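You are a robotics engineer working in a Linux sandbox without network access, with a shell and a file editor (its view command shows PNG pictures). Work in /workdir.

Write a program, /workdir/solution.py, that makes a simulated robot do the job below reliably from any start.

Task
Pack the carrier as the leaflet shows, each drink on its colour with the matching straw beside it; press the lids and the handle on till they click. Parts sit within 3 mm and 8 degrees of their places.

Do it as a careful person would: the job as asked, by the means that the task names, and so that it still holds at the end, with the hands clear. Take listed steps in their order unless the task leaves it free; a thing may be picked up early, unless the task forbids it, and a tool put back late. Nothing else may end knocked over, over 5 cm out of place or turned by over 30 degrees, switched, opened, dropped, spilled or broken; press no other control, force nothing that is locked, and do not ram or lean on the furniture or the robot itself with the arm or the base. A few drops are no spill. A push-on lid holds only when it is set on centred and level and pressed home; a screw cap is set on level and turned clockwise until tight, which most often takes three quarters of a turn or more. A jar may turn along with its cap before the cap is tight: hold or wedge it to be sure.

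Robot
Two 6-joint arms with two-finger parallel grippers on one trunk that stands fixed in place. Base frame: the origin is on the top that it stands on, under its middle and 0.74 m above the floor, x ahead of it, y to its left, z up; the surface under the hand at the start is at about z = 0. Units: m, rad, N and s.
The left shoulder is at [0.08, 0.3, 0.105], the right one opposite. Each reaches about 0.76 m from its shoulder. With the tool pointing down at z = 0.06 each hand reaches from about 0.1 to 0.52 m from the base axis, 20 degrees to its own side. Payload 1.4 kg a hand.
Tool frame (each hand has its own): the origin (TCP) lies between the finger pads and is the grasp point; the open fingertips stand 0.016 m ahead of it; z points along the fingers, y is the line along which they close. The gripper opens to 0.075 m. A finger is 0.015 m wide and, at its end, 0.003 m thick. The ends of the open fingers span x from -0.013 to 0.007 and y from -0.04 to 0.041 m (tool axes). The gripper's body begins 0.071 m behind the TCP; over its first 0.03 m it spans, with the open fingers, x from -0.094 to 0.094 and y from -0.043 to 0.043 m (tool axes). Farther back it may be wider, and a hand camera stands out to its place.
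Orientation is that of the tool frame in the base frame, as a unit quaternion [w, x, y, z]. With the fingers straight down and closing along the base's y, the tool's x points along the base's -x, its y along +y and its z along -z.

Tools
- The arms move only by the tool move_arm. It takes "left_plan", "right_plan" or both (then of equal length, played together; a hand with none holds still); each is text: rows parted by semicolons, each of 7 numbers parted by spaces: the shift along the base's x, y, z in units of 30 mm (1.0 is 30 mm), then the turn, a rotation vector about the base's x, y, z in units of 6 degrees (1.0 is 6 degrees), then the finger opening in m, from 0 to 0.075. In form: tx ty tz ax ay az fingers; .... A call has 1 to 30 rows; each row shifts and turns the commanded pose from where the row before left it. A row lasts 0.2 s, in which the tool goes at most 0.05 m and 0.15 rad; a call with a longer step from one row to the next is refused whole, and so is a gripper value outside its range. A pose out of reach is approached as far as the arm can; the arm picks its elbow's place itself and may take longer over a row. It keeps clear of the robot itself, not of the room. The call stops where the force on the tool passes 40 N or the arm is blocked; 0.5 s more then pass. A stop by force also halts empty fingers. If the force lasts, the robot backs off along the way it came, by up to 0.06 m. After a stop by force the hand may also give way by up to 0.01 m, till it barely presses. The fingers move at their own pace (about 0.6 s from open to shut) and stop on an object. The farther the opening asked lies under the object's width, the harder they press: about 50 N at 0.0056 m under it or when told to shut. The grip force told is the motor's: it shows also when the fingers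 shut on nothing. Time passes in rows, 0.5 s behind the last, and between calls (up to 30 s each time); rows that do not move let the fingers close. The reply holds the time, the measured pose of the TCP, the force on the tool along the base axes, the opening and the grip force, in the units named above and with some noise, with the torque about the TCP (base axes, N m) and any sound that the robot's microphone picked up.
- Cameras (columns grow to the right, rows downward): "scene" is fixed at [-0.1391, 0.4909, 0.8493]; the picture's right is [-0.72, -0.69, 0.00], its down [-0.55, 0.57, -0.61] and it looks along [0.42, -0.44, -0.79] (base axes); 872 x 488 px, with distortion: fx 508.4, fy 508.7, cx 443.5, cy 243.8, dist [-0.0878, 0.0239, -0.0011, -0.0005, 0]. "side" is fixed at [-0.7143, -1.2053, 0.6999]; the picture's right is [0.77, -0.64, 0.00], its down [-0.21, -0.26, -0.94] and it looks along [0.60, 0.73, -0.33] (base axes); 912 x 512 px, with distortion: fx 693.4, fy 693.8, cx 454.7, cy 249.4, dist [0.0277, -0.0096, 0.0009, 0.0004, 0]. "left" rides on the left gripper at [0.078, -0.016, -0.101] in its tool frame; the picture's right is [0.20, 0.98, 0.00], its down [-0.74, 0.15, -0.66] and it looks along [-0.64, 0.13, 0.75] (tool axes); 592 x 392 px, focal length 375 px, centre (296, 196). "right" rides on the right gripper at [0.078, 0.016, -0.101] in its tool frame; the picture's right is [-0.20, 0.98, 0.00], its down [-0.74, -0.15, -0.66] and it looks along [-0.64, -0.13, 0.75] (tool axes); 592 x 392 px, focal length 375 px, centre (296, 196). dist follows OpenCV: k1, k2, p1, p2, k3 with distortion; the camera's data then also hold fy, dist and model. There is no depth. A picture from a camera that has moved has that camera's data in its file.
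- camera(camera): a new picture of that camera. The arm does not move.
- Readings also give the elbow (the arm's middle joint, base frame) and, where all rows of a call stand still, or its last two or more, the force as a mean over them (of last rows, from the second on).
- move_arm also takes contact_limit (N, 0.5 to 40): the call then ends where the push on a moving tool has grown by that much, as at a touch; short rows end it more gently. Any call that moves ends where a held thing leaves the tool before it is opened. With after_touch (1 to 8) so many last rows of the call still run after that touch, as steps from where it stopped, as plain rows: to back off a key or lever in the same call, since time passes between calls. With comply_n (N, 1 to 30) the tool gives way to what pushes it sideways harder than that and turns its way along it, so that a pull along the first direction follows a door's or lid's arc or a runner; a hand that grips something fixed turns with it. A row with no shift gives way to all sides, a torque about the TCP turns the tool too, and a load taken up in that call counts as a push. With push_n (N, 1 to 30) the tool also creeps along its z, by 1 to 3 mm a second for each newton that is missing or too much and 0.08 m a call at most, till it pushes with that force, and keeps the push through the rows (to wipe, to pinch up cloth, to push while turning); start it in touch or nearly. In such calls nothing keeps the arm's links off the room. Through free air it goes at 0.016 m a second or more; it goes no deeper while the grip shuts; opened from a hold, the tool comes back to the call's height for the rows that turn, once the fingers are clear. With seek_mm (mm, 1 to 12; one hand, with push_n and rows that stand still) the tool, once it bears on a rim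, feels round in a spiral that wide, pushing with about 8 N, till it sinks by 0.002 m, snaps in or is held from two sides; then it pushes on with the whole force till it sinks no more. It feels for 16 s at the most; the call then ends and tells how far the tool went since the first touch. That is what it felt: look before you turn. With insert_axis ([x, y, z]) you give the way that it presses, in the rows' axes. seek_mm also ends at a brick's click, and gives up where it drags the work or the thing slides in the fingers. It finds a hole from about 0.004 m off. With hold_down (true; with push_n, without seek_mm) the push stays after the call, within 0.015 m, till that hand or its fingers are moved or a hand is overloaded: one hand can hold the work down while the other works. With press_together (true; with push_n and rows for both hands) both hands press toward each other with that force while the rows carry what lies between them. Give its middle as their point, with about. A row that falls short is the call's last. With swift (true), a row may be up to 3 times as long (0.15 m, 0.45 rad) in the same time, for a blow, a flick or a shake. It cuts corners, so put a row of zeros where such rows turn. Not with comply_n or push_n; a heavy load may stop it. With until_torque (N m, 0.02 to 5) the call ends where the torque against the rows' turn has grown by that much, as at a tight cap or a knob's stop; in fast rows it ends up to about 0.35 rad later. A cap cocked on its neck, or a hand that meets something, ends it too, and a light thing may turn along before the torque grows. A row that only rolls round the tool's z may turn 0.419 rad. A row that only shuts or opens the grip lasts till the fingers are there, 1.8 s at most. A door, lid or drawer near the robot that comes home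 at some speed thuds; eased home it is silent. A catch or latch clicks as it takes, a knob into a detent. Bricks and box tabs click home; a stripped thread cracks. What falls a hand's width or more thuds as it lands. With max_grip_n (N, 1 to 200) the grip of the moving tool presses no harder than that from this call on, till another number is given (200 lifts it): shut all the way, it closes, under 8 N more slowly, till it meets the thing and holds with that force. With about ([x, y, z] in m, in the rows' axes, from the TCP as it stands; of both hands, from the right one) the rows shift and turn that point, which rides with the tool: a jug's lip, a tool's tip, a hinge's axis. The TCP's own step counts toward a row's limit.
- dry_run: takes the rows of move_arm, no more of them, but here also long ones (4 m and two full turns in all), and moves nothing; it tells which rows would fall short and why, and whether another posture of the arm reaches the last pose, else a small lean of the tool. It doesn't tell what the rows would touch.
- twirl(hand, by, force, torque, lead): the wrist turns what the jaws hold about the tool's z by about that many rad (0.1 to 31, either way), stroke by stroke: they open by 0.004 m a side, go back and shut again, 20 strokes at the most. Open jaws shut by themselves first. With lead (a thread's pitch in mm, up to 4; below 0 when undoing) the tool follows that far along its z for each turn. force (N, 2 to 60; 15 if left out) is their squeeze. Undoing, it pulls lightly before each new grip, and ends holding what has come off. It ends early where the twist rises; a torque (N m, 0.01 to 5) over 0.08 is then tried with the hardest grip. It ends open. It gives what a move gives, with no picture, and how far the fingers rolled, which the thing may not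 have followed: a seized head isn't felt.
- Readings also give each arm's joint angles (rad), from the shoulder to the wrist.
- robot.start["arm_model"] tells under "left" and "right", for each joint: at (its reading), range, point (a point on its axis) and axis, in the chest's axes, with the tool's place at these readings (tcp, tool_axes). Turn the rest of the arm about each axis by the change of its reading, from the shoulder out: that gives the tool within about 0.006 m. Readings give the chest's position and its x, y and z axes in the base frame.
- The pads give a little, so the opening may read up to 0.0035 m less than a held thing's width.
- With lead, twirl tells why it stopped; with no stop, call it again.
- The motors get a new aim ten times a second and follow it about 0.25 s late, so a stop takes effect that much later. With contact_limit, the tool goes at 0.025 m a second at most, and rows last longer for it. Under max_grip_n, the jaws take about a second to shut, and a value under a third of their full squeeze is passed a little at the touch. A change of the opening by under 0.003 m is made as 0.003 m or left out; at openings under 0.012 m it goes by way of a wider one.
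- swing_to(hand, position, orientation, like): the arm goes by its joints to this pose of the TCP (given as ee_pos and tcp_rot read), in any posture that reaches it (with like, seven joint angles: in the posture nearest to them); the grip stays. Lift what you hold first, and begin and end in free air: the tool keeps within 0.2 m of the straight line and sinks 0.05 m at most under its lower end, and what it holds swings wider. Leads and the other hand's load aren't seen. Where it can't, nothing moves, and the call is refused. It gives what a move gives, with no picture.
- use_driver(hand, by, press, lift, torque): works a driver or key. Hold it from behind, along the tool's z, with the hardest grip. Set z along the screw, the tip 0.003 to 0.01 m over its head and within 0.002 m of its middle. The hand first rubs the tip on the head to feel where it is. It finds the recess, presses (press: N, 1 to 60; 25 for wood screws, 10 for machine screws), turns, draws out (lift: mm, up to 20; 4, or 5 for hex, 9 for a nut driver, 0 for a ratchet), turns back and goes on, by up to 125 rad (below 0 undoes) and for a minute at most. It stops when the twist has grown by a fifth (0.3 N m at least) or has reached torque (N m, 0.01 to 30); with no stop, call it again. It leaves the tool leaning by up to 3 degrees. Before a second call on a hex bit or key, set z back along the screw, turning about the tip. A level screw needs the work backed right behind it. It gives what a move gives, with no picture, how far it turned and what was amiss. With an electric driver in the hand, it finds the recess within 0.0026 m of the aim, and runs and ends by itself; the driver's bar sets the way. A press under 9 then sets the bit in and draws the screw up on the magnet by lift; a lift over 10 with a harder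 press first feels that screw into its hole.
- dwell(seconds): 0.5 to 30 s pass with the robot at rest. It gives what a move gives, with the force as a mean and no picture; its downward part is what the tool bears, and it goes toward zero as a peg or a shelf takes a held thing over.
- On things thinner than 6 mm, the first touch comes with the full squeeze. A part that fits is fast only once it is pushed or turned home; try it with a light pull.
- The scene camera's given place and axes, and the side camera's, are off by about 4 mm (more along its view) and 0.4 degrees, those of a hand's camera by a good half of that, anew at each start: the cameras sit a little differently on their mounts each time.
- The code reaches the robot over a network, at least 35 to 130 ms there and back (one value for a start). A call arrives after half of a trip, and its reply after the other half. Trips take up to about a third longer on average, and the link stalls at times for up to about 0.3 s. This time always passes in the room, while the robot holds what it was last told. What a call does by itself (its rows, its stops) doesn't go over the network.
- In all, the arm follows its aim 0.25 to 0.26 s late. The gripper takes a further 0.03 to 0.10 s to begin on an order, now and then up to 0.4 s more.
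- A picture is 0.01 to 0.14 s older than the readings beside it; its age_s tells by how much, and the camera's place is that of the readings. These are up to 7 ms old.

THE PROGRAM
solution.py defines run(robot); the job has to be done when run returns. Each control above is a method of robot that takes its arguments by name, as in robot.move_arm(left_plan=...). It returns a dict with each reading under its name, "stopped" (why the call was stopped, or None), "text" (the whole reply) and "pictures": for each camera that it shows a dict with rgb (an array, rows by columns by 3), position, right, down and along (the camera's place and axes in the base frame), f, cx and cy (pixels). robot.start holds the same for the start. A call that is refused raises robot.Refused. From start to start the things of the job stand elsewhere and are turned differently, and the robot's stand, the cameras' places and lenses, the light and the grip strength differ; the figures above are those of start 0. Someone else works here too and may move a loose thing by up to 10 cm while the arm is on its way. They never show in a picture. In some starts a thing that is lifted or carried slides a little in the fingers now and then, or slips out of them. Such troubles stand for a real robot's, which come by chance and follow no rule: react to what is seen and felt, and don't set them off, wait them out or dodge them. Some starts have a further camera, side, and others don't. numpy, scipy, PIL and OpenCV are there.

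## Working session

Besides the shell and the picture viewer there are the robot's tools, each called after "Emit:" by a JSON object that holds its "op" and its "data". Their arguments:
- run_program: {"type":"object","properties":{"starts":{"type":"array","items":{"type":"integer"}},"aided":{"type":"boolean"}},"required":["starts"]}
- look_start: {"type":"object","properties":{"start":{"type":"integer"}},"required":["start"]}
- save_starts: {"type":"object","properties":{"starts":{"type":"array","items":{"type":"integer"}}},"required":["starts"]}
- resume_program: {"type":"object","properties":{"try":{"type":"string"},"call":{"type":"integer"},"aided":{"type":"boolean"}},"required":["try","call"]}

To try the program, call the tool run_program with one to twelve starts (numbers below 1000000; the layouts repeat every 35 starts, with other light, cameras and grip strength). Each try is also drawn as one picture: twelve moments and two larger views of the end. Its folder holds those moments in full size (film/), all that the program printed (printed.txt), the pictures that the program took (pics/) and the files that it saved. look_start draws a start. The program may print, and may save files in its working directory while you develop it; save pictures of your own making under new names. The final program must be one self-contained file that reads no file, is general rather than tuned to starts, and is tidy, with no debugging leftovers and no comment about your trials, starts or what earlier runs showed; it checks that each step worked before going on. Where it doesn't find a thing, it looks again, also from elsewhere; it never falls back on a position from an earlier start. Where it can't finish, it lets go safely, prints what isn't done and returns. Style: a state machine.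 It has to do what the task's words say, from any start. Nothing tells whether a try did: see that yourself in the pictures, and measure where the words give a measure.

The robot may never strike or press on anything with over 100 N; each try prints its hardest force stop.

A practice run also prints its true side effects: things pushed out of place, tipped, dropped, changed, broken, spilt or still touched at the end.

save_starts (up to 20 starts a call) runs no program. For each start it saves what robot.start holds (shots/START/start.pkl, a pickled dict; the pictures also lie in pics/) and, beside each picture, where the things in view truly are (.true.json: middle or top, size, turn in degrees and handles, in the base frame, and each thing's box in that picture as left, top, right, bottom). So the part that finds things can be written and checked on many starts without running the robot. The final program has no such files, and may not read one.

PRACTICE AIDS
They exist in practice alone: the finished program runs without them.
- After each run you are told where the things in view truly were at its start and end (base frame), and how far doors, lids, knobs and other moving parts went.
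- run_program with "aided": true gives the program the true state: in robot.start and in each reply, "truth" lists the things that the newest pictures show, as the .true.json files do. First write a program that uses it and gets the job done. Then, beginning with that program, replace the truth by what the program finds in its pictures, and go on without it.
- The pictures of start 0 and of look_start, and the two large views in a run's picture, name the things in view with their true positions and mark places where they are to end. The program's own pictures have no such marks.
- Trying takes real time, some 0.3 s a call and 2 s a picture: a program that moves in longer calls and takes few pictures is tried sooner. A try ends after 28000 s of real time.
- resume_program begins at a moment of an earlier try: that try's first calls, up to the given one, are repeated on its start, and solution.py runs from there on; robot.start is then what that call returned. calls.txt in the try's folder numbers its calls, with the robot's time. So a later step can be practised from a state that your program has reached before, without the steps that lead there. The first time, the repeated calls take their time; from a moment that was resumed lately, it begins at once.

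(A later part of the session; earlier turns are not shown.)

```bash
cd /workdir && sed -n 1580,2018p solution.py
```

```text
# ---------------------------------------------------------------- the job

State = Enum("State", "RAISE SURVEY CHOOSE APPROACH GRASP LIFT CARRY SHOW ALIGN INSERT TOUCH PRESS WITHDRAW RELEASE CHECK RECOVER LET_GO INSPECT FINISH DONE")
TABLE_GRID = np.array([(x, y, z) for x in np.arange(0.1, 0.52, 0.04) for y in np.arange(-0.6, 0.75, 0.04) for z in (0.0, 0.09)])
LID_SEAT = 78.5 * MM
BETWEEN_ARMS = np.array([0.3, 0.0, 0.16])
MOST_STRAIN, LEAST_PRESS = 0.21, 20     # rad that a joint's aim may lead; N under which a click isn't to be expected
MOST_SETBACKS, MOST_LOOKS = 10, 40      # for one task; for one part that isn't found


@dataclass(eq=False)
class Task:
    """One seat to fill: the step of the leaflet and the parts that would do."""
    name: str
    step: int
    parts: list
    seat: Seat
    clicked: Thing = None
    setbacks: int = 0

    def __post_init__(self):
        for part in self.parts:
            part.seats.append(self.seat)


def leaflet():
    """All parts, and the tasks that the leaflet sets."""
    carrier = Thing("carrier", CARRIER)
    drinks = {colour: Thing(f"{colour} drink", drink(colour)) for colour in COLOURS}
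    lids = [Thing(f"lid {k + 1}", LID) for k in range(len(COLOURS))]

    def into_carrier(step_number, thing, place):
        return Task(thing.name, step_number, [thing], Seat(carrier, pose(np.array([*place, FLOOR]) * MM), thing.kind.depth))

    tasks = [into_carrier(2, drinks[colour], WELLS[colour]) for colour in COLOURS]
    tasks += [Task(f"lid of the {colour} drink", 3, lids, Seat(drinks[colour], pose(LID_SEAT * UP), LID.depth)) for colour in COLOURS]
    tasks += [into_carrier(4, Thing("bottle", BOTTLE), (107, 0)), into_carrier(4, Thing("ice pack", PACK), (0, 0))]
    tasks += [into_carrier(5, Thing(f"{colour} straw", straw(colour)), SOCKETS[colour]) for colour in COLOURS]
    tasks += [into_carrier(6, Thing("handle", HANDLE), (0, 0))]
    return [carrier] + list(dict.fromkeys(part for task in tasks for part in task.parts)), tasks


def tolerance(shift_mm, turn_deg):
    """The matrix that scales an error so that it is one at these sizes."""
    return np.sqrt(inverse(spread(shift_mm, turn_deg)))


class Job:
    """The state machine. Each state is a method that returns the next state."""

    def __init__(self, robot):
        self.arms = [Arm(robot, side) for side in JOINT_SIGN]
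        things, self.tasks = leaflet()
        self.belief = Belief(self.arms, things)
        self.pilot = Pilot(self.belief)
        self.carrier = self.belief.carrier
        self.times_seen = np.zeros(len(TABLE_GRID))
        self.task = self.part = self.plan = self.arm = self.goal = None
        self.spin = np.eye(4)               # how the part is turned in its seat
        self.clear_height = 0.0             # at which the part is free of where it stood
        self.entries = self.troubles = 0    # with the present grip
        self.seen_from_aside = False
        self.stray_setbacks = self.inspections = 0

    def run(self, state=State.RAISE):
        while state is not State.DONE:
            try:
                state = getattr(self, f"on_{state.name.lower()}")()
            except (Blocked, np.linalg.LinAlgError) as trouble:
                state = self.setback(trouble)
        for task in self.tasks:
            if not self.done(task):
                print(f"not done: {task.name}")

    # ---- helpers

    def setback(self, why, then=State.RECOVER):
        print(f"{self.task.name if self.task else 'looking round'}: {why}")
        self.troubles += 1
        if self.task:
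            self.task.setbacks += 1
        else:
            self.stray_setbacks += 1
        return then if max(self.troubles, self.stray_setbacks) < 2 * MOST_SETBACKS else State.FINISH

    def sits(self, part, seat):
        sideways, up, tilt = self.belief.offset(part, seat)
        return sideways < 5 * MM and up < max(5 * MM, 0.4 * seat.depth) and tilt < 8 * DEG

    def done(self, task):
        return any(part.parent is task.seat.host and not part.missing and (task.clicked is part if part.kind.press else self.sits(part, task.seat))
                   for part in task.parts)

    def spare_parts(self, task):
        """The parts that a task could be done with now."""
        host = task.seat.host
        ready = host.local is not None and not host.missing and (host is self.carrier or host.parent is self.carrier)
        parts = [part for part in task.parts if ready and part.local is not None and not part.missing and part.parent in (None, host)]
        return [part for part in parts if part.parent is host] or parts

    def holding(self):
        return self.part is not None and self.part.parent is self.arm and self.arm.gripped > 0

    def clicked(self):
        if self.part.kind.press and self.goal is self.task.seat and "snap" in self.arm.heard:
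            self.task.clicked = self.part
        return self.task.clicked is self.part

    def entered(self):
        """Whether the part in the hand has gone down into its goal."""
        sideways, up, tilt = self.belief.offset(self.part, self.goal)
        upright = self.belief.where(self.part)[2, 2] > np.cos(6 * DEG)
        return up < max(3.6 * MM, 0.3 * self.goal.depth) and (self.goal.host is None or sideways < 4 * MM and tilt < 5 * DEG and upright)

    def other_arm(self):
        return next(arm for arm in self.arms if arm is not self.arm)

    def grasp_pose(self, back=0.0):
        return self.belief.where(self.part) @ self.plan.hold @ pose(-back * UP)

    def in_hand(self):
        return inverse(self.belief.where(self.arm)) @ self.belief.where(self.part)

    def seat_pose(self, height):
        """The tool's pose with the part that high over its goal."""
        return pose(height * UP) @ self.belief.where(self.goal) @ self.spin @ inverse(self.in_hand())

    def entry_pose(self):
        """The tool's pose just over the goal's rim, from which a dip takes the part in squarely."""
        return self.pilot.before_dip(self.arm, self.seat_pose(self.goal.depth - 2 * MM), self.in_hand()[:3, 3], 7 * MM)

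    def look_at(self, parts):
        """Looks at parts from a new place."""
        targets = np.vstack([apply(self.belief.where(part), part.kind.skin[RANDOM.integers(len(part.kind.skin), size=30)]) for part in parts])
        self.pilot.inspect(self.arms, targets, (0.17, 0.32))

    def in_doubt(self):
        return self.goal.host is not None and norm(self.belief.doubt(self.part, self.goal.host)[:2]) > 0.9 * MM

    def look_from_aside(self):
        """Has the free hand look at the held part, at its foot above all, across the other camera's line of sight."""
        skin, where = self.part.kind.skin, self.belief.where(self.part)
        shuns = unit(where[:3, 3] - self.belief.camera(self.arm)[:3, 3])
        self.seen_from_aside = any(self.pilot.inspect([self.other_arm()], apply(where, skin), distances, np.exp(-skin[:, 2] / 0.03), shuns)
                                   for distances in ((0.15, 0.3), (0.25, 0.45)))
        self.pilot.park(self.other_arm())

    def interest(self, wanted):
        """How much a look at each point of the table's grid is worth."""
        def near(things, radius):
            places = np.array([self.belief.where(thing)[:3, 3] for thing in things]).reshape(-1, 1, 3)
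            return np.exp(-0.5 * (norm((TABLE_GRID - places)[..., :2], axis=2) / radius) ** 2).max(0, initial=0)

        if self.carrier.local is None:
            return np.exp(-np.abs(TABLE_GRID - [0.35, 0.1, 0]).sum(1) / 0.1) * 0.3 ** self.times_seen
        loose = [thing for thing in self.belief.known() if thing.parent is None and thing is not self.carrier]
        missing = [thing for thing in wanted if thing.missing]
        worth = 0.01 + any(thing.local is None for thing in wanted) * (0.15 + near(loose, 0.07))
        worth += 3 * near(missing, 0.06) + 0.3 * near(missing, 0.2)
        worth += 3 * near([thing for thing in wanted if thing.local is not None and not thing.missing], 0.03)
        return worth * 0.3 ** self.times_seen

    # ---- states

    def on_raise(self):
        for arm in self.arms:
            arm.follow([arm.q - 0.5 * np.eye(6)[1]], LADEN)
            arm.set_jaws(OPEN)
        return State.SURVEY

    def on_survey(self):
        """Looks round until every part has been seen twice, and the carrier by both hands."""
        idle = [arm for arm in self.arms if self.pilot.load(arm) is None]
        blind = [arm for arm in idle if not self.belief.carrier_views[arm]]
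        for thing in self.belief.things:
            thing.vain_looks = thing.vain_looks + 1 if not thing.found or thing is self.carrier and blind else 0
        wanted = [thing for thing in self.belief.things if 0 < thing.vain_looks <= MOST_LOOKS]
        self.pilot.floor = TALLEST if wanted else 0.0
        if not wanted:
            self.times_seen[:] = 0
            return State.CHOOSE
        if blind and self.carrier in wanted and self.carrier.local is not None and not self.carrier.missing:
            seen = self.pilot.inspect(blind, apply(self.belief.where(self.carrier), CARRIER.rims["rim"][0][::8]), (0.2, 0.32))
        else:
            seen = self.pilot.inspect(idle, TABLE_GRID, (0.24, 0.38), self.interest(wanted))
        if seen:
            self.times_seen += self.belief.sees(*seen, TABLE_GRID)
        return State.SURVEY

    def on_choose(self):
        """Picks the next seat of the leaflet's current step, and the best way to fill it."""
        if self.holding():
            return State.CARRY
        self.task = self.part = None
        waiting = [task for task in self.tasks if task.setbacks < MOST_SETBACKS and self.spare_parts(task) and not self.done(task)]
        if not waiting:
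            return State.INSPECT
        self.task = min(waiting, key=lambda task: (task.step, task.setbacks // 3, -self.belief.where(task.seat)[0, 3]))
        seat, whim, self.troubles = self.task.seat, 0.5 * max(0, self.task.setbacks - 1), 0
        for part in sorted(self.spare_parts(self.task), key=lambda part: self.belief.offset(part, seat)[0]):
            pushable = part.kind.crown and self.sits(part, seat) and self.task.setbacks % 4 != 3
            self.part, self.plan = part, pushable and best_push(self.belief, part, seat, whim) or best_plan(self.belief, part, seat, whim)
            if self.plan:
                break
        else:
            self.part.missing = self.part.parent is None
            return self.setback("no grip reaches both the part and its seat", State.SURVEY)
        self.arm, self.goal = self.plan.arm, self.plan.goal
        self.arm.heard = ""
        self.belief.heed = [self.carrier, self.part, self.task.seat.host]
        return State.APPROACH if self.plan.grip else State.TOUCH

    def on_approach(self):
        """Brings the open fingers round the part, looking again at each stage."""
        arm, part = self.arm, self.part
        planned, first_look = self.belief.where(part), self.belief.looks + 1
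        self.pilot.park(self.other_arm())
        arm.set_jaws(self.plan.opening)
        if not self.pilot.travel(arm, self.pilot.space(arm).joints(self.grasp_pose(BACK_OFF))):
            return self.setback("no way to the part", State.SURVEY)
        for back in (0.03, 0.0):
            self.belief.look(arm)
            part.missing |= back == 0 and part.parent is None and part.seen_at < first_look
            if part.missing or norm(apply(self.belief.where(part) - planned, part.kind.skin), axis=1).max() > 0.02:
                return self.setback("the part isn't where it was")
            if self.done(self.task):
                return State.RECOVER
            self.pilot.slide(arm, self.grasp_pose(back))
        return State.GRASP

    def on_grasp(self):
        arm, part, grip = self.arm, self.part, self.plan.grip
        self.belief.look(arm)
        if norm(self.pilot.error(arm, self.grasp_pose(), np.zeros(3))[:3]) > 0.018:
            return self.setback("the part isn't between the fingers")
        axes = np.kron(np.eye(2), self.grasp_pose()[:3, :3].T)
        self.pilot.settle(arm, self.grasp_pose(), np.zeros(3), tolerance((1.8, 1.0, 1.8), (1.2, 3, 1.2)) @ axes)
        arm.set_jaws(0, part.kind.squeeze)
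        if abs(arm.opening / MM - grip.width) > 6:
            part.missing = True
            return self.setback(f"the fingers closed to {arm.opening / MM:.0f} mm")
        resting = part.parent is self.goal.host and part.kind.press and self.sits(part, self.goal)
        self.spin = about(UP, np.pi * (self.belief.where(part)[:3, 0] @ self.belief.where(self.goal)[:3, 0] < 0))
        if part.kind.round:
            self.spin = about(UP, twist_of(inverse(self.belief.where(self.goal)) @ self.belief.where(part))[5])
        self.clear_height = self.belief.where(part)[2, 3] + lift_height(part)
        self.belief.leave_stand(part)
        self.belief.take(part, arm, grip)
        arm.gripped = min(way.width for way in part.kind.grips) * MM
        self.task.clicked, self.entries, self.troubles = None, 0, 0
        return State.PRESS if resting else State.LIFT

    def on_lift(self):
        """Raises the part, and once more if it is seen to have slid down in the fingers."""
        for _ in range(2):
            short = self.clear_height - self.belief.where(self.part)[2, 3]
            if short > 0.012:
                self.pilot.slide(self.arm, pose(short * UP) @ self.belief.where(self.arm))
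                self.belief.look(self.arm)
        return State.CARRY

    def on_carry(self):
        """Takes the part to just over its goal, turned the way that leaves the hand most room."""
        if self.troubles >= 3:
            self.goal = self.part.home
        elif self.carrier.missing:
            return self.setback("the carrier isn't where it was", State.SURVEY)
        self.pilot.park(self.other_arm())
        space = Space(self.belief, self.arm, self.arm.opening + JAW_ROOM / 2, ignore=[self.part])
        turns, height = spins(self.part.kind), self.goal.depth + self.part.kind.droop + HOVER
        costs = space.effort(pick_stages(self.belief.where(self.goal) @ turns @ inverse(self.in_hand()), height), least=0.0)
        for k in np.argsort(costs)[:4]:
            self.spin = turns[k]
            if np.isfinite(costs[k]) and self.pilot.travel(self.arm, space.joints(self.seat_pose(height))):
                self.entries = 0
                return State.ALIGN
        return self.setback("no way to the seat")

    def on_show(self):
        """Holds a part out between the arms, where the other hand can see how it sits in the fingers."""
        space = self.pilot.space(self.arm)
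        tools = pose(BETWEEN_ARMS) @ about(UP, np.arange(0, 360, 15) * DEG) @ inverse(self.in_hand())
        costs = space.effort(tools[:, None])
        if np.isfinite(costs.min()) and self.pilot.travel(self.arm, space.joints(tools[costs.argmin()])):
            self.look_from_aside()
        return State.CARRY

    def on_align(self):
        """Measures the part against its goal, with the other hand's camera too if need be, and centres it over the rim."""
        arm, part, goal = self.arm, self.part, self.goal
        self.belief.look(arm)
        sideways, _, tilt = self.belief.offset(part, goal)
        if goal.host and (self.carrier.missing or goal.host.missing) or sideways > 0.02 or tilt > 12 * DEG:
            return self.setback("the part isn't over its seat")
        self.pilot.slide(arm, self.entry_pose())
        self.belief.look(arm)
        if self.in_doubt() or self.entries > 0:
            self.look_from_aside()
        dither = pose(RANDOM.normal(size=3) * [1, 1, 0] * 0.8 * MM * (self.entries > 1))
        scale = tolerance((0.8, 0.8, 2.5), (1.5, 1.5, 10 if part.kind.round else 0.8))
        self.entries += 1
        left_over = self.pilot.settle(arm, dither @ self.entry_pose(), self.in_hand()[:3, 3], scale, tries=12)
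        return State.INSERT if left_over < 1.5 + 0.5 * self.entries else State.WITHDRAW

    def on_insert(self):
        arm, part, goal = self.arm, self.part, self.goal
        self.pilot.dip(arm, self.in_hand()[:3, 3], self.belief.offset(part, goal)[1] - max(goal.depth - 14 * MM, -2 * MM))
        if goal.depth > 0.01 and self.belief.offset(part, goal)[1] < goal.depth - 4 * MM:
            self.pilot.slide(arm, self.seat_pose(-3 * MM), SLOW / 2)
        self.belief.look(arm)
        if not self.entered() and self.in_doubt():
            self.look_from_aside()
        if self.entered():
            return State.PRESS if part.kind.press and goal is self.task.seat else State.RELEASE
        if goal.host and goal.depth > 0.01:
            self.belief.feel_rim(part, goal)
        return State.WITHDRAW

    def on_touch(self):
        """Sets the shut fingertips on a part that sits in its seat but hasn't clicked."""
        arm = self.arm

        def over(height):
            return pose(height * UP) @ self.grasp_pose()

        self.pilot.park(self.other_arm())
        arm.set_jaws(0, 25)
        if not self.pilot.travel(arm, self.pilot.space(arm).joints(over(BACK_OFF / 2))):
            return self.setback("no way to the part", State.SURVEY)
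        self.belief.look(arm)
        self.pilot.slide(arm, over(8 * MM))
        self.belief.look(arm)
        if self.part.missing or not self.sits(self.part, self.goal):
            return self.setback("the part isn't where it was")
        tip = apply(inverse(self.plan.hold), self.part.kind.crown * UP[None])[0]
        self.pilot.settle(arm, self.pilot.before_dip(arm, over(0), tip, 5 * MM), tip, tolerance((1.2, 1.2, 2.5), 5))
        self.pilot.dip(arm, tip, 7 * MM)
        return State.PRESS

    def on_press(self):
        """Presses ever harder until the click. Without one the part is let go, so that it settles, and is pressed another way."""
        arm = self.arm
        start, strain = arm.aim.copy(), self.pilot.strain(arm, self.in_hand()[:3, 3], -UP)
        most = min(self.part.kind.press, MOST_STRAIN / np.abs(strain).max())
        steps_left = 2
        for level in np.linspace(0.25, 1, 7) * most if most > LEAST_PRESS else []:
            arm.send(np.linspace(arm.aim, start + level * strain, 4)[1:])
            steps_left -= self.clicked()
            if not steps_left:
                break
        arm.relax()
        if self.clicked():
            return State.RELEASE
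        self.belief.look(arm)
        return State.WITHDRAW if self.holding() and not self.entered() else State.RELEASE

    def on_withdraw(self):
        """Lifts a part off the rim for another try; a drink that it has tilted drops back."""
        goal = self.goal
        self.pilot.slide(self.arm, pose((goal.depth + HOVER - self.belief.offset(self.part, goal)[1]) * UP) @ self.belief.where(self.arm))
        if goal.host and goal.host.seats:
            self.belief.give(goal.host, goal.host.seats[0])
        if self.entries >= 2 and not self.seen_from_aside:
            return self.setback("the part doesn't go in, and the other hand can't see it there", State.SHOW)
        return State.ALIGN if self.entries < 4 else self.setback("the part doesn't go in")

    def on_release(self):
        arm = self.arm
        self.belief.give(self.part, self.goal)
        if self.plan.grip:
            arm.set_jaws(arm.opening + JAW_ROOM * (0.6 if self.goal.host else 1), self.part.kind.squeeze)
        self.pilot.slide(arm, self.belief.where(arm) @ pose(-BACK_OFF * UP))
        return State.CHECK

    def on_check(self):
        """Sees that the part is where it was left."""
        first_look = self.belief.looks + 1
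        self.belief.look(self.arm)
        for _ in range(2):
            if self.part.seen_at < first_look:
                self.look_at([self.part])
        if self.done(self.task):
            return State.SURVEY
        if self.goal is not self.task.seat or self.sits(self.part, self.goal) and not self.part.missing:
            return self.setback("set down, to be taken up another way", State.SURVEY)
        return self.setback("the part doesn't sit in its place", State.SURVEY)

    def on_recover(self):
        """Gets the hand clear after trouble."""
        if self.part is None:
            return State.SURVEY
        arm = self.arm
        arm.relax()
        if (self.holding() or not self.plan.grip) and self.clicked():
            return State.RELEASE
        if self.holding() and self.troubles >= 6:
            return State.LET_GO
        if self.holding():
            self.pilot.ease(arm, max(0.01, self.goal.depth + HOVER - self.belief.offset(self.part, self.goal)[1]) * UP)
            return State.SURVEY
        if self.part.parent is arm:
            self.belief.lose(self.part)
        arm.set_jaws(max(self.plan.opening, arm.opening + JAW_ROOM / 2))
        self.pilot.ease(arm, -BACK_OFF * self.belief.where(arm)[:3, 2])
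        return State.SURVEY

    def on_let_go(self):
        """Lowers a part that can't be brought anywhere as far as it goes, and leaves it there."""
        if self.troubles < 8:
            self.pilot.ease(self.arm, -0.2 * UP)
        self.arm.set_jaws(self.plan.opening)
        return State.RECOVER

    def on_inspect(self):
        """Looks the packed carrier over once more."""
        self.belief.heed, first_look = self.belief.things, self.belief.looks + 1
        done = [task for task in self.tasks if self.done(task)]
        self.inspections += 1
        for _ in range(4):
            unseen = [thing for thing in self.belief.things if thing.parent is not None and thing.seen_at < first_look]
            if unseen:
                self.look_at(unseen)
        return State.FINISH if self.inspections > 2 or all(self.done(task) for task in done) else State.SURVEY

    def on_finish(self):
        """Leaves both hands empty and clear of the work."""
        for arm in self.arms:
            with contextlib.suppress(Blocked):
                if arm.gripped:
                    self.pilot.ease(arm, -0.2 * UP)
                    arm.set_jaws(arm.opening + JAW_ROOM)
                    self.belief.lose(self.pilot.load(arm))
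                self.pilot.park(arm)
        return State.DONE


def run(robot):
    Job(robot).run()
```

Emit:
{"op": "run_program", "data": {"starts": [72,73,74,75,76,77,78,79,80,81,82,83], "aided": false}}

```text
start 72: the program ran to its end; ended at 846 s after 537 calls; force stops 0; side effects: none; picture: runs/025_start72/film.png
truly, at the start (base frame, m): cup carrier middle [0.342, 0.084, 0.022], turned 171.0 degrees; jelly drink middle [0.245, 0.293, 0.046], turned -85.0 degrees; wide straw middle [0.47, -0.285, 0.078], turned -90.0 degrees; jelly drink middle [0.321, 0.415, 0.046], turned -85.0 degrees; wide straw middle [0.47, -0.195, 0.078], turned -90.0 degrees; jelly drink middle [0.33, 0.3, 0.046], turned -85.0 degrees; wide straw middle [0.47, -0.33, 0.078], turned -90.0 degrees; jelly drink middle [0.236, 0.408, 0.046], turned -85.0 degrees; wide straw middle [0.469, -0.241, 0.078], turned -90.0 degrees; tall ice pack middle [0.416, 0.422, 0.038], turned -85.0 degrees; syrup bottle middle [0.425, 0.308, 0.039], turned -85.0 degrees; drink lid middle [0.265, -0.207, 0.014], turned -90.0 degrees; drink lid middle [0.265, -0.295, 0.014], turned -90.0 degrees; drink lid middle [0.36, -0.207, 0.014], turned -90.0 degrees; drink lid middle [0.36, -0.295, 0.014], turned -90.0 degrees; carrier handle middle [0.38, -0.38, 0.074], turned -90.0 degrees
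truly, at the end (base frame, m): cup carrier middle [0.342, 0.084, 0.022], turned 171.0 degrees; jelly drink middle [0.394, 0.032, 0.05], turned -155.0 degrees; wide straw middle [0.441, 0.0, 0.082], turned -69.0 degrees; jelly drink middle [0.273, 0.051, 0.05], turned -170.0 degrees; wide straw middle [0.222, 0.037, 0.082], turned -85.0 degrees; jelly drink middle [0.408, 0.117, 0.05], turned -109.0 degrees; wide straw middle [0.462, 0.131, 0.082], turned -115.0 degrees; jelly drink middle [0.288, 0.137, 0.05], turned -140.0 degrees; wide straw middle [0.243, 0.167, 0.082], turned -84.0 degrees; tall ice pack middle [0.342, 0.084, 0.042], turned 171.0 degrees; syrup bottle middle [0.236, 0.1, 0.043], turned 177.0 degrees; drink lid middle [0.394, 0.032, 0.097], turned -54.0 degrees; drink lid middle [0.288, 0.137, 0.097], turned -71.0 degrees; drink lid middle [0.408, 0.117, 0.097], turned -54.0 degrees; drink lid middle [0.273, 0.051, 0.097], turned -24.0 degrees; carrier handle middle [0.342, 0.084, 0.078], turned -9.0 degrees

start 73: the program ran to its end; ended at 1004 s after 620 calls; force stops 0; side effects: none; picture: runs/025_start73/film.png
truly, at the start (base frame, m): cup carrier middle [0.355, 0.246, 0.022], turned -165.0 degrees; jelly drink middle [0.24, 0.5, 0.046], turned -78.0 degrees; wide straw middle [0.47, -0.085, 0.078], turned -90.0 degrees; jelly drink middle [0.299, 0.631, 0.046], turned -78.0 degrees; wide straw middle [0.47, 0.005, 0.078], turned -90.0 degrees; jelly drink middle [0.323, 0.518, 0.046], turned -78.0 degrees; wide straw middle [0.47, -0.13, 0.078], turned -90.0 degrees; jelly drink middle [0.216, 0.613, 0.046], turned -78.0 degrees; wide straw middle [0.47, -0.04, 0.078], turned -90.0 degrees; tall ice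 pack middle [0.392, 0.65, 0.038], turned -78.0 degrees; syrup bottle middle [0.416, 0.538, 0.039], turned -78.0 degrees; drink lid middle [0.265, -0.007, 0.014], turned -90.0 degrees; drink lid middle [0.265, -0.095, 0.014], turned -90.0 degrees; drink lid middle [0.36, -0.007, 0.014], turned -90.0 degrees; drink lid middle [0.36, -0.095, 0.014], turned -90.0 degrees; carrier handle middle [0.38, -0.18, 0.074], turned -90.0 degrees
truly, at the end (base frame, m): cup carrier middle [0.355, 0.246, 0.022], turned -165.0 degrees; jelly drink middle [0.424, 0.221, 0.05], turned -138.0 degrees; wide straw middle [0.48, 0.21, 0.082], turned -60.0 degrees; jelly drink middle [0.306, 0.19, 0.05], turned -168.0 degrees; wide straw middle [0.265, 0.153, 0.082], turned -60.0 degrees; jelly drink middle [0.401, 0.303, 0.05], turned -124.0 degrees; wide straw middle [0.446, 0.339, 0.082], turned -75.0 degrees; jelly drink middle [0.284, 0.271, 0.05], turned -138.0 degrees; wide straw middle [0.231, 0.281, 0.082], turned -15.0 degrees; tall ice pack middle [0.354, 0.246, 0.042], turned -165.0 degrees; syrup bottle middle [0.252, 0.219, 0.043], turned -153.0 degrees; drink lid middle [0.401, 0.303, 0.097], turned -32.0 degrees; drink lid middle [0.306, 0.19, 0.097], turned -30.0 degrees; drink lid middle [0.424, 0.221, 0.097], turned -46.0 degrees; drink lid middle [0.284, 0.271, 0.097], turned -89.0 degrees; carrier handle middle [0.355, 0.246, 0.078], turned 15.0 degrees
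lid of the pink drink: set down, to be taken up another way
pink straw: the part isn't where it was
pink straw: the part isn't where it was
pink straw: the part isn't where it was
handle: set down, to be taken up another way

start 74: the program ran to its end; ended at 840 s after 523 calls; force stops 0; side effects: none; picture: runs/025_start74/film.png
truly, at the start (base frame, m): cup carrier middle [0.363, 0.083, 0.022], turned -96.0 degrees; jelly drink middle [0.249, 0.346, 0.046], turned -86.0 degrees; wide straw middle [0.47, -0.235, 0.078], turned -90.0 degrees; jelly drink middle [0.325, 0.466, 0.046], turned -86.0 degrees; wide straw middle [0.47, -0.145, 0.078], turned -90.0 degrees; jelly drink middle [0.333, 0.352, 0.046], turned -86.0 degrees; wide straw middle [0.47, -0.28, 0.078], turned -90.0 degrees; jelly drink middle [0.24, 0.46, 0.046], turned -86.0 degrees; wide straw middle [0.47, -0.19, 0.078], turned -90.0 degrees; tall ice pack middle [0.42, 0.473, 0.038], turned -86.0 degrees; syrup bottle middle [0.428, 0.358, 0.039], turned -86.0 degrees; drink lid middle [0.265, -0.157, 0.014], turned -90.0 degrees; drink lid middle [0.265, -0.245, 0.014], turned -90.0 degrees; drink lid middle [0.36, -0.157, 0.014], turned -90.0 degrees; drink lid middle [0.36, -0.245, 0.014], turned -90.0 degrees; carrier handle middle [0.38, -0.33, 0.074], turned -90.0 degrees
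truly, at the end (base frame, m): cup carrier middle [0.363, 0.083, 0.022], turned -96.0 degrees; jelly drink middle [0.411, 0.139, 0.05], turned -137.0 degrees; wide straw middle [0.441, 0.187, 0.082], turned -36.0 degrees; jelly drink middle [0.399, 0.018, 0.05], turned -152.0 degrees; wide straw middle [0.418, -0.034, 0.082], turned 54.0 degrees; jelly drink middle [0.326, 0.149, 0.05], turned -135.0 degrees; wide straw middle [0.309, 0.2, 0.082], turned -7.0 degrees; jelly drink middle [0.314, 0.027, 0.05], turned -167.0 degrees; wide straw middle [0.287, -0.022, 0.082], turned -51.0 degrees; tall ice pack middle [0.363, 0.083, 0.042], turned -96.0 degrees; syrup bottle middle [0.352, -0.023, 0.043], turned -152.0 degrees; drink lid middle [0.399, 0.018, 0.097], turned -66.0 degrees; drink lid middle [0.314, 0.027, 0.097], turned -53.0 degrees; drink lid middle [0.411, 0.139, 0.097], turned -66.0 degrees; drink lid middle [0.326, 0.149, 0.097], turned -38.0 degrees; carrier handle middle [0.363, 0.083, 0.078], turned -95.0 degrees

start 75: the program ran to its end; ended at 878 s after 541 calls; force stops 0; side effects: none; picture: runs/025_start75/film.png
truly, at the start (base frame, m): cup carrier middle [0.352, 0.197, 0.022], turned -176.0 degrees; jelly drink middle [0.231, 0.453, 0.046], turned -89.0 degrees; wide straw middle [0.47, -0.085, 0.078], turned -90.0 degrees; jelly drink middle [0.314, 0.569, 0.046], turned -89.0 degrees; wide straw middle [0.47, 0.005, 0.078], turned -90.0 degrees; jelly drink middle [0.316, 0.454, 0.046], turned -89.0 degrees; wide straw middle [0.47, -0.13, 0.078], turned -90.0 degrees; jelly drink middle [0.229, 0.568, 0.046], turned -89.0 degrees; wide straw middle [0.47, -0.04, 0.078], turned -90.0 degrees; tall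 ice pack middle [0.409, 0.571, 0.038], turned -89.0 degrees; syrup bottle middle [0.411, 0.456, 0.039], turned -89.0 degrees; drink lid middle [0.265, -0.007, 0.014], turned -90.0 degrees; drink lid middle [0.265, -0.095, 0.014], turned -90.0 degrees; drink lid middle [0.36, -0.007, 0.014], turned -90.0 degrees; drink lid middle [0.36, -0.095, 0.014], turned -90.0 degrees; carrier handle middle [0.38, -0.18, 0.074], turned -90.0 degrees
truly, at the end (base frame, m): cup carrier middle [0.352, 0.197, 0.022], turned -176.0 degrees; jelly drink middle [0.415, 0.159, 0.05], turned -146.0 degrees; wide straw middle [0.468, 0.14, 0.082], turned -41.0 degrees; jelly drink middle [0.293, 0.15, 0.05], turned -160.0 degrees; wide straw middle [0.247, 0.122, 0.082], turned -56.0 degrees; jelly drink middle [0.409, 0.244, 0.05], turned -130.0 degrees; wide straw middle [0.458, 0.272, 0.082], turned -116.0 degrees; jelly drink middle [0.288, 0.236, 0.05], turned -159.0 degrees; wide straw middle [0.237, 0.254, 0.082], turned -26.0 degrees; tall ice pack middle [0.352, 0.197, 0.042], turned -176.0 degrees; syrup bottle middle [0.246, 0.189, 0.043], turned -160.0 degrees; drink lid middle [0.409, 0.244, 0.097], turned -41.0 degrees; drink lid middle [0.293, 0.15, 0.097], turned -86.0 degrees; drink lid middle [0.415, 0.159, 0.097], turned -56.0 degrees; drink lid middle [0.288, 0.236, 0.097], turned -101.0 degrees; carrier handle middle [0.352, 0.197, 0.078], turned 4.0 degrees
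handle: set down, to be taken up another way

start 76: the program ran to its end; ended at 868 s after 533 calls; force stops 0; side effects: none; picture: runs/025_start76/film.png
truly, at the start (base frame, m): cup carrier middle [0.352, -0.038, 0.022], turned -93.0 degrees; jelly drink middle [0.23, 0.217, 0.046], turned -94.0 degrees; wide straw middle [0.47, -0.335, 0.078], turned -90.0 degrees; jelly drink middle [0.323, 0.326, 0.046], turned -94.0 degrees; wide straw middle [0.47, -0.245, 0.078], turned -90.0 degrees; jelly drink middle [0.315, 0.211, 0.046], turned -94.0 degrees; wide straw middle [0.47, -0.38, 0.078], turned -90.0 degrees; jelly drink middle [0.238, 0.332, 0.046], turned -94.0 degrees; wide straw middle [0.47, -0.29, 0.078], turned -90.0 degrees; tall ice pack middle [0.418, 0.319, 0.038], turned -94.0 degrees; syrup bottle middle [0.41, 0.204, 0.039], turned -94.0 degrees; drink lid middle [0.265, -0.257, 0.014], turned -90.0 degrees; drink lid middle [0.265, -0.345, 0.014], turned -90.0 degrees; drink lid middle [0.36, -0.257, 0.014], turned -90.0 degrees; drink lid middle [0.36, -0.345, 0.014], turned -90.0 degrees; carrier handle middle [0.38, -0.43, 0.074], turned -90.0 degrees
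truly, at the end (base frame, m): cup carrier middle [0.352, -0.038, 0.022], turned -93.0 degrees; jelly drink middle [0.398, 0.022, 0.05], turned -126.0 degrees; wide straw middle [0.425, 0.069, 0.082], turned -48.0 degrees; jelly drink middle [0.391, -0.101, 0.05], turned -142.0 degrees; wide straw middle [0.412, -0.152, 0.082], turned 57.0 degrees; jelly drink middle [0.313, 0.027, 0.05], turned -112.0 degrees; wide straw middle [0.294, 0.077, 0.082], turned 26.0 degrees; jelly drink middle [0.306, -0.095, 0.05], turned 159.0 degrees; wide straw middle [0.28, -0.144, 0.082], turned -49.0 degrees; tall ice pack middle [0.352, -0.038, 0.042], turned -93.0 degrees; syrup bottle middle [0.346, -0.146, 0.043], turned -127.0 degrees; drink lid middle [0.391, -0.101, 0.097], turned -78.0 degrees; drink lid middle [0.306, -0.095, 0.097], turned -93.0 degrees; drink lid middle [0.398, 0.022, 0.097], turned -47.0 degrees; drink lid middle [0.313, 0.027, 0.097], turned -20.0 degrees; carrier handle middle [0.352, -0.038, 0.078], turned -93.0 degrees

start 77: the program ran to its end; ended at 909 s after 577 calls; force stops 0; side effects: none; picture: runs/025_start77/film.png
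truly, at the start (base frame, m): cup carrier middle [0.335, 0.224, 0.022], turned -85.0 degrees; jelly drink middle [0.251, 0.487, 0.046], turned -86.0 degrees; wide straw middle [0.47, -0.085, 0.078], turned -90.0 degrees; jelly drink middle [0.327, 0.608, 0.046], turned -86.0 degrees; wide straw middle [0.47, 0.005, 0.078], turned -90.0 degrees; jelly drink middle [0.336, 0.494, 0.046], turned -86.0 degrees; wide straw middle [0.47, -0.13, 0.078], turned -90.0 degrees; jelly drink middle [0.242, 0.602, 0.046], turned -86.0 degrees; wide straw middle [0.47, -0.04, 0.078], turned -90.0 degrees; tall ice pack middle [0.422, 0.616, 0.038], turned -86.0 degrees; syrup bottle middle [0.43, 0.501, 0.039], turned -86.0 degrees; drink lid middle [0.265, -0.007, 0.014], turned -90.0 degrees; drink lid middle [0.265, -0.095, 0.014], turned -90.0 degrees; drink lid middle [0.36, -0.007, 0.014], turned -90.0 degrees; drink lid middle [0.36, -0.095, 0.014], turned -90.0 degrees; carrier handle middle [0.38, -0.18, 0.074], turned -90.0 degrees
truly, at the end (base frame, m): cup carrier middle [0.335, 0.224, 0.022], turned -85.0 degrees; jelly drink middle [0.372, 0.288, 0.05], turned -111.0 degrees; wide straw middle [0.392, 0.339, 0.082], turned -71.0 degrees; jelly drink middle [0.382, 0.167, 0.05], turned -156.0 degrees; jelly drink middle [0.287, 0.281, 0.05], turned -126.0 degrees; wide straw middle [0.261, 0.329, 0.082], turned -11.0 degrees; jelly drink middle [0.296, 0.16, 0.05], turned -170.0 degrees; wide straw middle [0.279, 0.107, 0.082], turned -56.0 degrees; tall ice pack middle [0.336, 0.224, 0.042], turned -85.0 degrees; syrup bottle middle [0.344, 0.118, 0.043], turned -95.0 degrees; drink lid middle [0.372, 0.288, 0.097], turned -11.0 degrees; drink lid middle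 [0.296, 0.16, 0.097], turned -10.0 degrees; drink lid middle [0.287, 0.281, 0.097], turned -68.0 degrees; carrier handle middle [0.335, 0.224, 0.078], turned -85.0 degrees; drinks tray middle [0.331, 0.548, 0.009], turned -86.0 degrees; blue kerchief middle [0.187, -0.461, 0.02], its own corners [[0.188, -0.361, 0.0], [0.169, -0.446, 0.003], [0.229, -0.62, 0.001], [0.169, -0.377, 0.024]], 14% lying open
handle: set down, to be taken up another way

start 78: the program ran to its end; ended at 832 s after 505 calls; force stops 0; side effects: none; picture: runs/025_start78/film.png
truly, at the start (base frame, m): cup carrier middle [0.356, -0.001, 0.022], turned -92.0 degrees; jelly drink middle [0.251, 0.27, 0.046], turned -93.0 degrees; wide straw middle [0.47, -0.285, 0.078], turned -90.0 degrees; jelly drink middle [0.341, 0.381, 0.046], turned -93.0 degrees; wide straw middle [0.47, -0.195, 0.078], turned -90.0 degrees; jelly drink middle [0.336, 0.266, 0.046], turned -93.0 degrees; wide straw middle [0.471, -0.33, 0.078], turned -90.0 degrees; jelly drink middle [0.257, 0.385, 0.046], turned -93.0 degrees; wide straw middle [0.47, -0.241, 0.078], turned -90.0 degrees; tall ice pack middle [0.436, 0.376, 0.038], turned -93.0 degrees; syrup bottle middle [0.431, 0.261, 0.039], turned -93.0 degrees; drink lid middle [0.265, -0.207, 0.014], turned -90.0 degrees; drink lid middle [0.265, -0.295, 0.014], turned -90.0 degrees; drink lid middle [0.36, -0.207, 0.014], turned -90.0 degrees; drink lid middle [0.36, -0.295, 0.014], turned -90.0 degrees; carrier handle middle [0.38, -0.38, 0.074], turned -90.0 degrees
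truly, at the end (base frame, m): cup carrier middle [0.356, -0.001, 0.022], turned -92.0 degrees; jelly drink middle [0.4, 0.059, 0.05], turned -125.0 degrees; wide straw middle [0.426, 0.108, 0.082], turned -47.0 degrees; jelly drink middle [0.395, -0.064, 0.05], turned -154.0 degrees; wide straw middle [0.417, -0.114, 0.082], turned -62.0 degrees; jelly drink middle [0.314, 0.063, 0.05], turned -125.0 degrees; wide straw middle [0.294, 0.113, 0.082], turned 12.0 degrees; jelly drink middle [0.31, -0.059, 0.05], turned -154.0 degrees; wide straw middle [0.285, -0.109, 0.082], turned -48.0 degrees; tall ice pack middle [0.356, -0.001, 0.042], turned -92.0 degrees; syrup bottle middle [0.351, -0.107, 0.043], turned -140.0 degrees; drink lid middle [0.395, -0.064, 0.097], turned -108.0 degrees; drink lid middle [0.31, -0.059, 0.097], turned -64.0 degrees; drink lid middle [0.4, 0.059, 0.097], turned -47.0 degrees; drink lid middle [0.314, 0.063, 0.097], turned -33.0 degrees; carrier handle middle [0.356, -0.001, 0.078], turned -92.0 degrees

start 79: the program ran to its end; ended at 834 s after 494 calls; force stops 0; side effects: none; picture: runs/025_start79/film.png
truly, at the start (base frame, m): cup carrier middle [0.366, 0.069, 0.022], turned -79.0 degrees; jelly drink middle [0.247, 0.36, 0.046], turned -90.0 degrees; wide straw middle [0.47, -0.235, 0.078], turned -90.0 degrees; jelly drink middle [0.333, 0.475, 0.046], turned -90.0 degrees; wide straw middle [0.47, -0.145, 0.078], turned -90.0 degrees; jelly drink middle [0.332, 0.36, 0.046], turned -90.0 degrees; wide straw middle [0.47, -0.28, 0.078], turned -90.0 degrees; jelly drink middle [0.248, 0.475, 0.046], turned -90.0 degrees; wide straw middle [0.47, -0.19, 0.078], turned -90.0 degrees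; tall ice pack middle [0.428, 0.474, 0.038], turned -90.0 degrees; syrup bottle middle [0.427, 0.359, 0.039], turned -90.0 degrees; drink lid middle [0.265, -0.157, 0.014], turned -90.0 degrees; drink lid middle [0.265, -0.245, 0.014], turned -90.0 degrees; drink lid middle [0.36, -0.157, 0.014], turned -90.0 degrees; drink lid middle [0.36, -0.245, 0.014], turned -90.0 degrees; carrier handle middle [0.38, -0.33, 0.074], turned -90.0 degrees
truly, at the end (base frame, m): cup carrier middle [0.366, 0.069, 0.022], turned -79.0 degrees; jelly drink middle [0.395, 0.137, 0.05], turned -139.0 degrees; wide straw middle [0.41, 0.191, 0.082], turned -19.0 degrees; jelly drink middle [0.418, 0.018, 0.05], turned -155.0 degrees; wide straw middle [0.452, -0.028, 0.082], turned -57.0 degrees; jelly drink middle [0.311, 0.122, 0.05], turned -169.0 degrees; wide straw middle [0.281, 0.166, 0.082], turned 25.0 degrees; jelly drink middle [0.334, 0.002, 0.05], turned 160.0 degrees; wide straw middle [0.322, -0.053, 0.082], turned -35.0 degrees; tall ice pack middle [0.366, 0.069, 0.042], turned -79.0 degrees; syrup bottle middle [0.385, -0.037, 0.043], turned -140.0 degrees; drink lid middle [0.395, 0.137, 0.097], turned -48.0 degrees; drink lid middle [0.311, 0.122, 0.097], turned -22.0 degrees; drink lid middle [0.418, 0.018, 0.097], turned -97.0 degrees; drink lid middle [0.334, 0.002, 0.097], turned -81.0 degrees; carrier handle middle [0.366, 0.069, 0.078], turned -79.0 degrees

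start 80: the program ran to its end; ended at 920 s after 572 calls; force stops 0; side effects: none; picture: runs/025_start80/film.png
truly, at the start (base frame, m): cup carrier middle [0.347, 0.224, 0.022], turned -96.0 degrees; jelly drink middle [0.193, 0.488, 0.046], turned -87.0 degrees; wide straw middle [0.47, -0.085, 0.078], turned -90.0 degrees; jelly drink middle [0.272, 0.608, 0.046], turned -87.0 degrees; wide straw middle [0.47, 0.005, 0.078], turned -90.0 degrees; jelly drink middle [0.278, 0.493, 0.046], turned -87.0 degrees; wide straw middle [0.47, -0.13, 0.078], turned -90.0 degrees; jelly drink middle [0.187, 0.603, 0.046], turned -87.0 degrees; wide straw middle [0.47, -0.04, 0.078], turned -90.0 degrees; tall ice pack middle [0.367, 0.613, 0.038], turned -87.0 degrees; syrup bottle middle [0.373, 0.498, 0.039], turned -87.0 degrees; drink lid middle [0.265, -0.007, 0.014], turned -90.0 degrees; drink lid middle [0.265, -0.095, 0.014], turned -90.0 degrees; drink lid middle [0.36, -0.007, 0.014], turned -90.0 degrees; drink lid middle [0.36, -0.095, 0.014], turned -90.0 degrees; carrier handle middle [0.38, -0.18, 0.074], turned -90.0 degrees
truly, at the end (base frame, m): cup carrier middle [0.347, 0.224, 0.022], turned -96.0 degrees; jelly drink middle [0.394, 0.281, 0.05], turned -122.0 degrees; wide straw middle [0.424, 0.328, 0.082], turned -80.0 degrees; jelly drink middle [0.383, 0.16, 0.05], turned -168.0 degrees; wide straw middle [0.402, 0.107, 0.082], turned -65.0 degrees; jelly drink middle [0.309, 0.288, 0.05], turned -138.0 degrees; wide straw middle [0.293, 0.341, 0.082], turned -21.0 degrees; jelly drink middle [0.297, 0.169, 0.05], turned 177.0 degrees; wide straw middle [0.27, 0.12, 0.082], turned -66.0 degrees; tall ice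 pack middle [0.346, 0.223, 0.042], turned -96.0 degrees; syrup bottle middle [0.336, 0.118, 0.043], turned 57.0 degrees; drink lid middle [0.383, 0.16, 0.097], turned -22.0 degrees; drink lid middle [0.309, 0.288, 0.097], turned -36.0 degrees; drink lid middle [0.394, 0.281, 0.097], turned -37.0 degrees; drink lid middle [0.297, 0.169, 0.097], turned -123.0 degrees; carrier handle middle [0.347, 0.224, 0.078], turned -96.0 degrees
lid of the blue drink: the fingers closed to 58 mm
handle: set down, to be taken up another way

start 81: the program ran to its end; ended at 822 s after 538 calls; force stops 0; side effects: none; picture: runs/025_start81/film.png
truly, at the start (base frame, m): cup carrier middle [0.321, 0.181, 0.022], turned 167.0 degrees; jelly drink middle [0.202, 0.495, 0.046], turned -100.0 degrees; wide straw middle [0.47, -0.085, 0.078], turned -90.0 degrees; jelly drink middle [0.305, 0.594, 0.046], turned -100.0 degrees; wide straw middle [0.47, 0.005, 0.078], turned -90.0 degrees; jelly drink middle [0.286, 0.481, 0.046], turned -100.0 degrees; wide straw middle [0.47, -0.13, 0.078], turned -90.0 degrees; jelly drink middle [0.221, 0.609, 0.046], turned -100.0 degrees; wide straw middle [0.47, -0.04, 0.078], turned -90.0 degrees; tall ice pack middle [0.399, 0.578, 0.038], turned -100.0 degrees; syrup bottle middle [0.379, 0.465, 0.039], turned -100.0 degrees; drink lid middle [0.265, -0.007, 0.014], turned -90.0 degrees; drink lid middle [0.265, -0.095, 0.014], turned -90.0 degrees; drink lid middle [0.36, -0.007, 0.014], turned -90.0 degrees; drink lid middle [0.36, -0.095, 0.014], turned -90.0 degrees; carrier handle middle [0.38, -0.18, 0.074], turned -90.0 degrees
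truly, at the end (base frame, m): cup carrier middle [0.321, 0.181, 0.022], turned 167.0 degrees; jelly drink middle [0.37, 0.125, 0.05], turned 172.0 degrees; wide straw middle [0.415, 0.092, 0.082], turned -58.0 degrees; jelly drink middle [0.252, 0.153, 0.05], turned 173.0 degrees; wide straw middle [0.198, 0.14, 0.082], turned -103.0 degrees; jelly drink middle [0.389, 0.21, 0.05], turned -158.0 degrees; wide straw middle [0.445, 0.22, 0.082], turned -73.0 degrees; jelly drink middle [0.27, 0.236, 0.05], turned 172.0 degrees; wide straw middle [0.228, 0.269, 0.082], turned -57.0 degrees; tall ice pack middle [0.321, 0.181, 0.042], turned 167.0 degrees; syrup bottle middle [0.216, 0.204, 0.043], turned 172.0 degrees; drink lid middle [0.37, 0.125, 0.097], turned -60.0 degrees; drink lid middle [0.27, 0.236, 0.097], turned -42.0 degrees; drink lid middle [0.389, 0.21, 0.097], turned -59.0 degrees; drink lid middle [0.252, 0.153, 0.097], turned -117.0 degrees; carrier handle middle [0.321, 0.181, 0.078], turned -13.0 degrees
blue straw: the part doesn't go in, and the other hand can't see it there
handle: set down, to be taken up another way

start 82: the program ran to its end; ended at 824 s after 521 calls; force stops 0; side effects: none; picture: runs/025_start82/film.png
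truly, at the start (base frame, m): cup carrier middle [0.325, 0.199, 0.022], turned -176.0 degrees; jelly drink middle [0.245, 0.436, 0.046], turned -72.0 degrees; wide straw middle [0.47, -0.085, 0.078], turned -90.0 degrees; jelly drink middle [0.29, 0.572, 0.046], turned -72.0 degrees; wide straw middle [0.47, 0.005, 0.078], turned -90.0 degrees; jelly drink middle [0.326, 0.463, 0.046], turned -72.0 degrees; wide straw middle [0.47, -0.13, 0.078], turned -90.0 degrees; jelly drink middle [0.209, 0.545, 0.046], turned -72.0 degrees; wide straw middle [0.47, -0.04, 0.078], turned -90.0 degrees; tall ice pack middle [0.38, 0.602, 0.038], turned -72.0 degrees; syrup bottle middle [0.416, 0.492, 0.039], turned -72.0 degrees; drink lid middle [0.265, -0.007, 0.014], turned -90.0 degrees; drink lid middle [0.265, -0.095, 0.014], turned -90.0 degrees; drink lid middle [0.36, -0.007, 0.014], turned -90.0 degrees; drink lid middle [0.36, -0.095, 0.014], turned -90.0 degrees; carrier handle middle [0.38, -0.18, 0.074], turned -90.0 degrees
truly, at the end (base frame, m): cup carrier middle [0.326, 0.199, 0.022], turned -176.0 degrees; jelly drink middle [0.389, 0.162, 0.05], turned -127.0 degrees; wide straw middle [0.441, 0.141, 0.082], turned -41.0 degrees; jelly drink middle [0.267, 0.153, 0.05], turned -143.0 degrees; wide straw middle [0.22, 0.126, 0.082], turned -56.0 degrees; jelly drink middle [0.382, 0.247, 0.05], turned -112.0 degrees; wide straw middle [0.432, 0.272, 0.082], turned -26.0 degrees; jelly drink middle [0.26, 0.238, 0.05], turned -143.0 degrees; wide straw middle [0.211, 0.257, 0.082], turned -41.0 degrees; tall ice pack middle [0.325, 0.2, 0.042], turned -176.0 degrees; syrup bottle middle [0.219, 0.192, 0.043], turned -158.0 degrees; drink lid middle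 [0.382, 0.247, 0.097], turned -27.0 degrees; drink lid middle [0.267, 0.153, 0.097], turned -58.0 degrees; drink lid middle [0.389, 0.162, 0.097], turned -88.0 degrees; drink lid middle [0.26, 0.238, 0.097], turned -86.0 degrees; carrier handle middle [0.326, 0.199, 0.078], turned 4.0 degrees
blue straw: the part doesn't go in, and the other hand can't see it there
handle: set down, to be taken up another way

start 83: the program ran to its end; ended at 798 s after 505 calls; force stops 0; side effects: none; picture: runs/025_start83/film.png
truly, at the start (base frame, m): cup carrier middle [0.386, 0.226, 0.022], turned -87.0 degrees; jelly drink middle [0.238, 0.472, 0.046], turned -78.0 degrees; wide straw middle [0.47, -0.085, 0.078], turned -90.0 degrees; jelly drink middle [0.298, 0.602, 0.046], turned -78.0 degrees; wide straw middle [0.47, 0.005, 0.078], turned -90.0 degrees; jelly drink middle [0.322, 0.489, 0.046], turned -78.0 degrees; wide straw middle [0.47, -0.13, 0.078], turned -90.0 degrees; jelly drink middle [0.215, 0.585, 0.046], turned -78.0 degrees; wide straw middle [0.47, -0.04, 0.078], turned -90.0 degrees; tall ice pack middle [0.391, 0.621, 0.038], turned -78.0 degrees; syrup bottle middle [0.415, 0.509, 0.039], turned -78.0 degrees; drink lid middle [0.265, -0.007, 0.014], turned -90.0 degrees; drink lid middle [0.265, -0.095, 0.014], turned -90.0 degrees; drink lid middle [0.36, -0.007, 0.014], turned -90.0 degrees; drink lid middle [0.36, -0.095, 0.014], turned -90.0 degrees; carrier handle middle [0.38, -0.18, 0.074], turned -90.0 degrees
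truly, at the end (base frame, m): cup carrier middle [0.386, 0.226, 0.022], turned -87.0 degrees; jelly drink middle [0.426, 0.29, 0.05], turned -121.0 degrees; wide straw middle [0.448, 0.34, 0.082], turned -72.0 degrees; jelly drink middle [0.431, 0.168, 0.05], turned -135.0 degrees; wide straw middle [0.457, 0.118, 0.082], turned -59.0 degrees; jelly drink middle [0.34, 0.285, 0.05], turned -106.0 degrees; wide straw middle [0.316, 0.333, 0.082], turned -28.0 degrees; jelly drink middle [0.346, 0.164, 0.05], turned -166.0 degrees; wide straw middle [0.325, 0.112, 0.082], turned -59.0 degrees; tall ice pack middle [0.386, 0.227, 0.042], turned -87.0 degrees; syrup bottle middle [0.391, 0.12, 0.043], turned 59.0 degrees; drink lid middle [0.426, 0.29, 0.097], turned -43.0 degrees; drink lid middle [0.34, 0.285, 0.097], turned -13.0 degrees; drink lid middle [0.431, 0.168, 0.097], turned -90.0 degrees; drink lid middle [0.346, 0.164, 0.097], turned -103.0 degrees; carrier handle middle [0.386, 0.226, 0.078], turned -88.0 degrees
handle: set down, to be taken up another way
```

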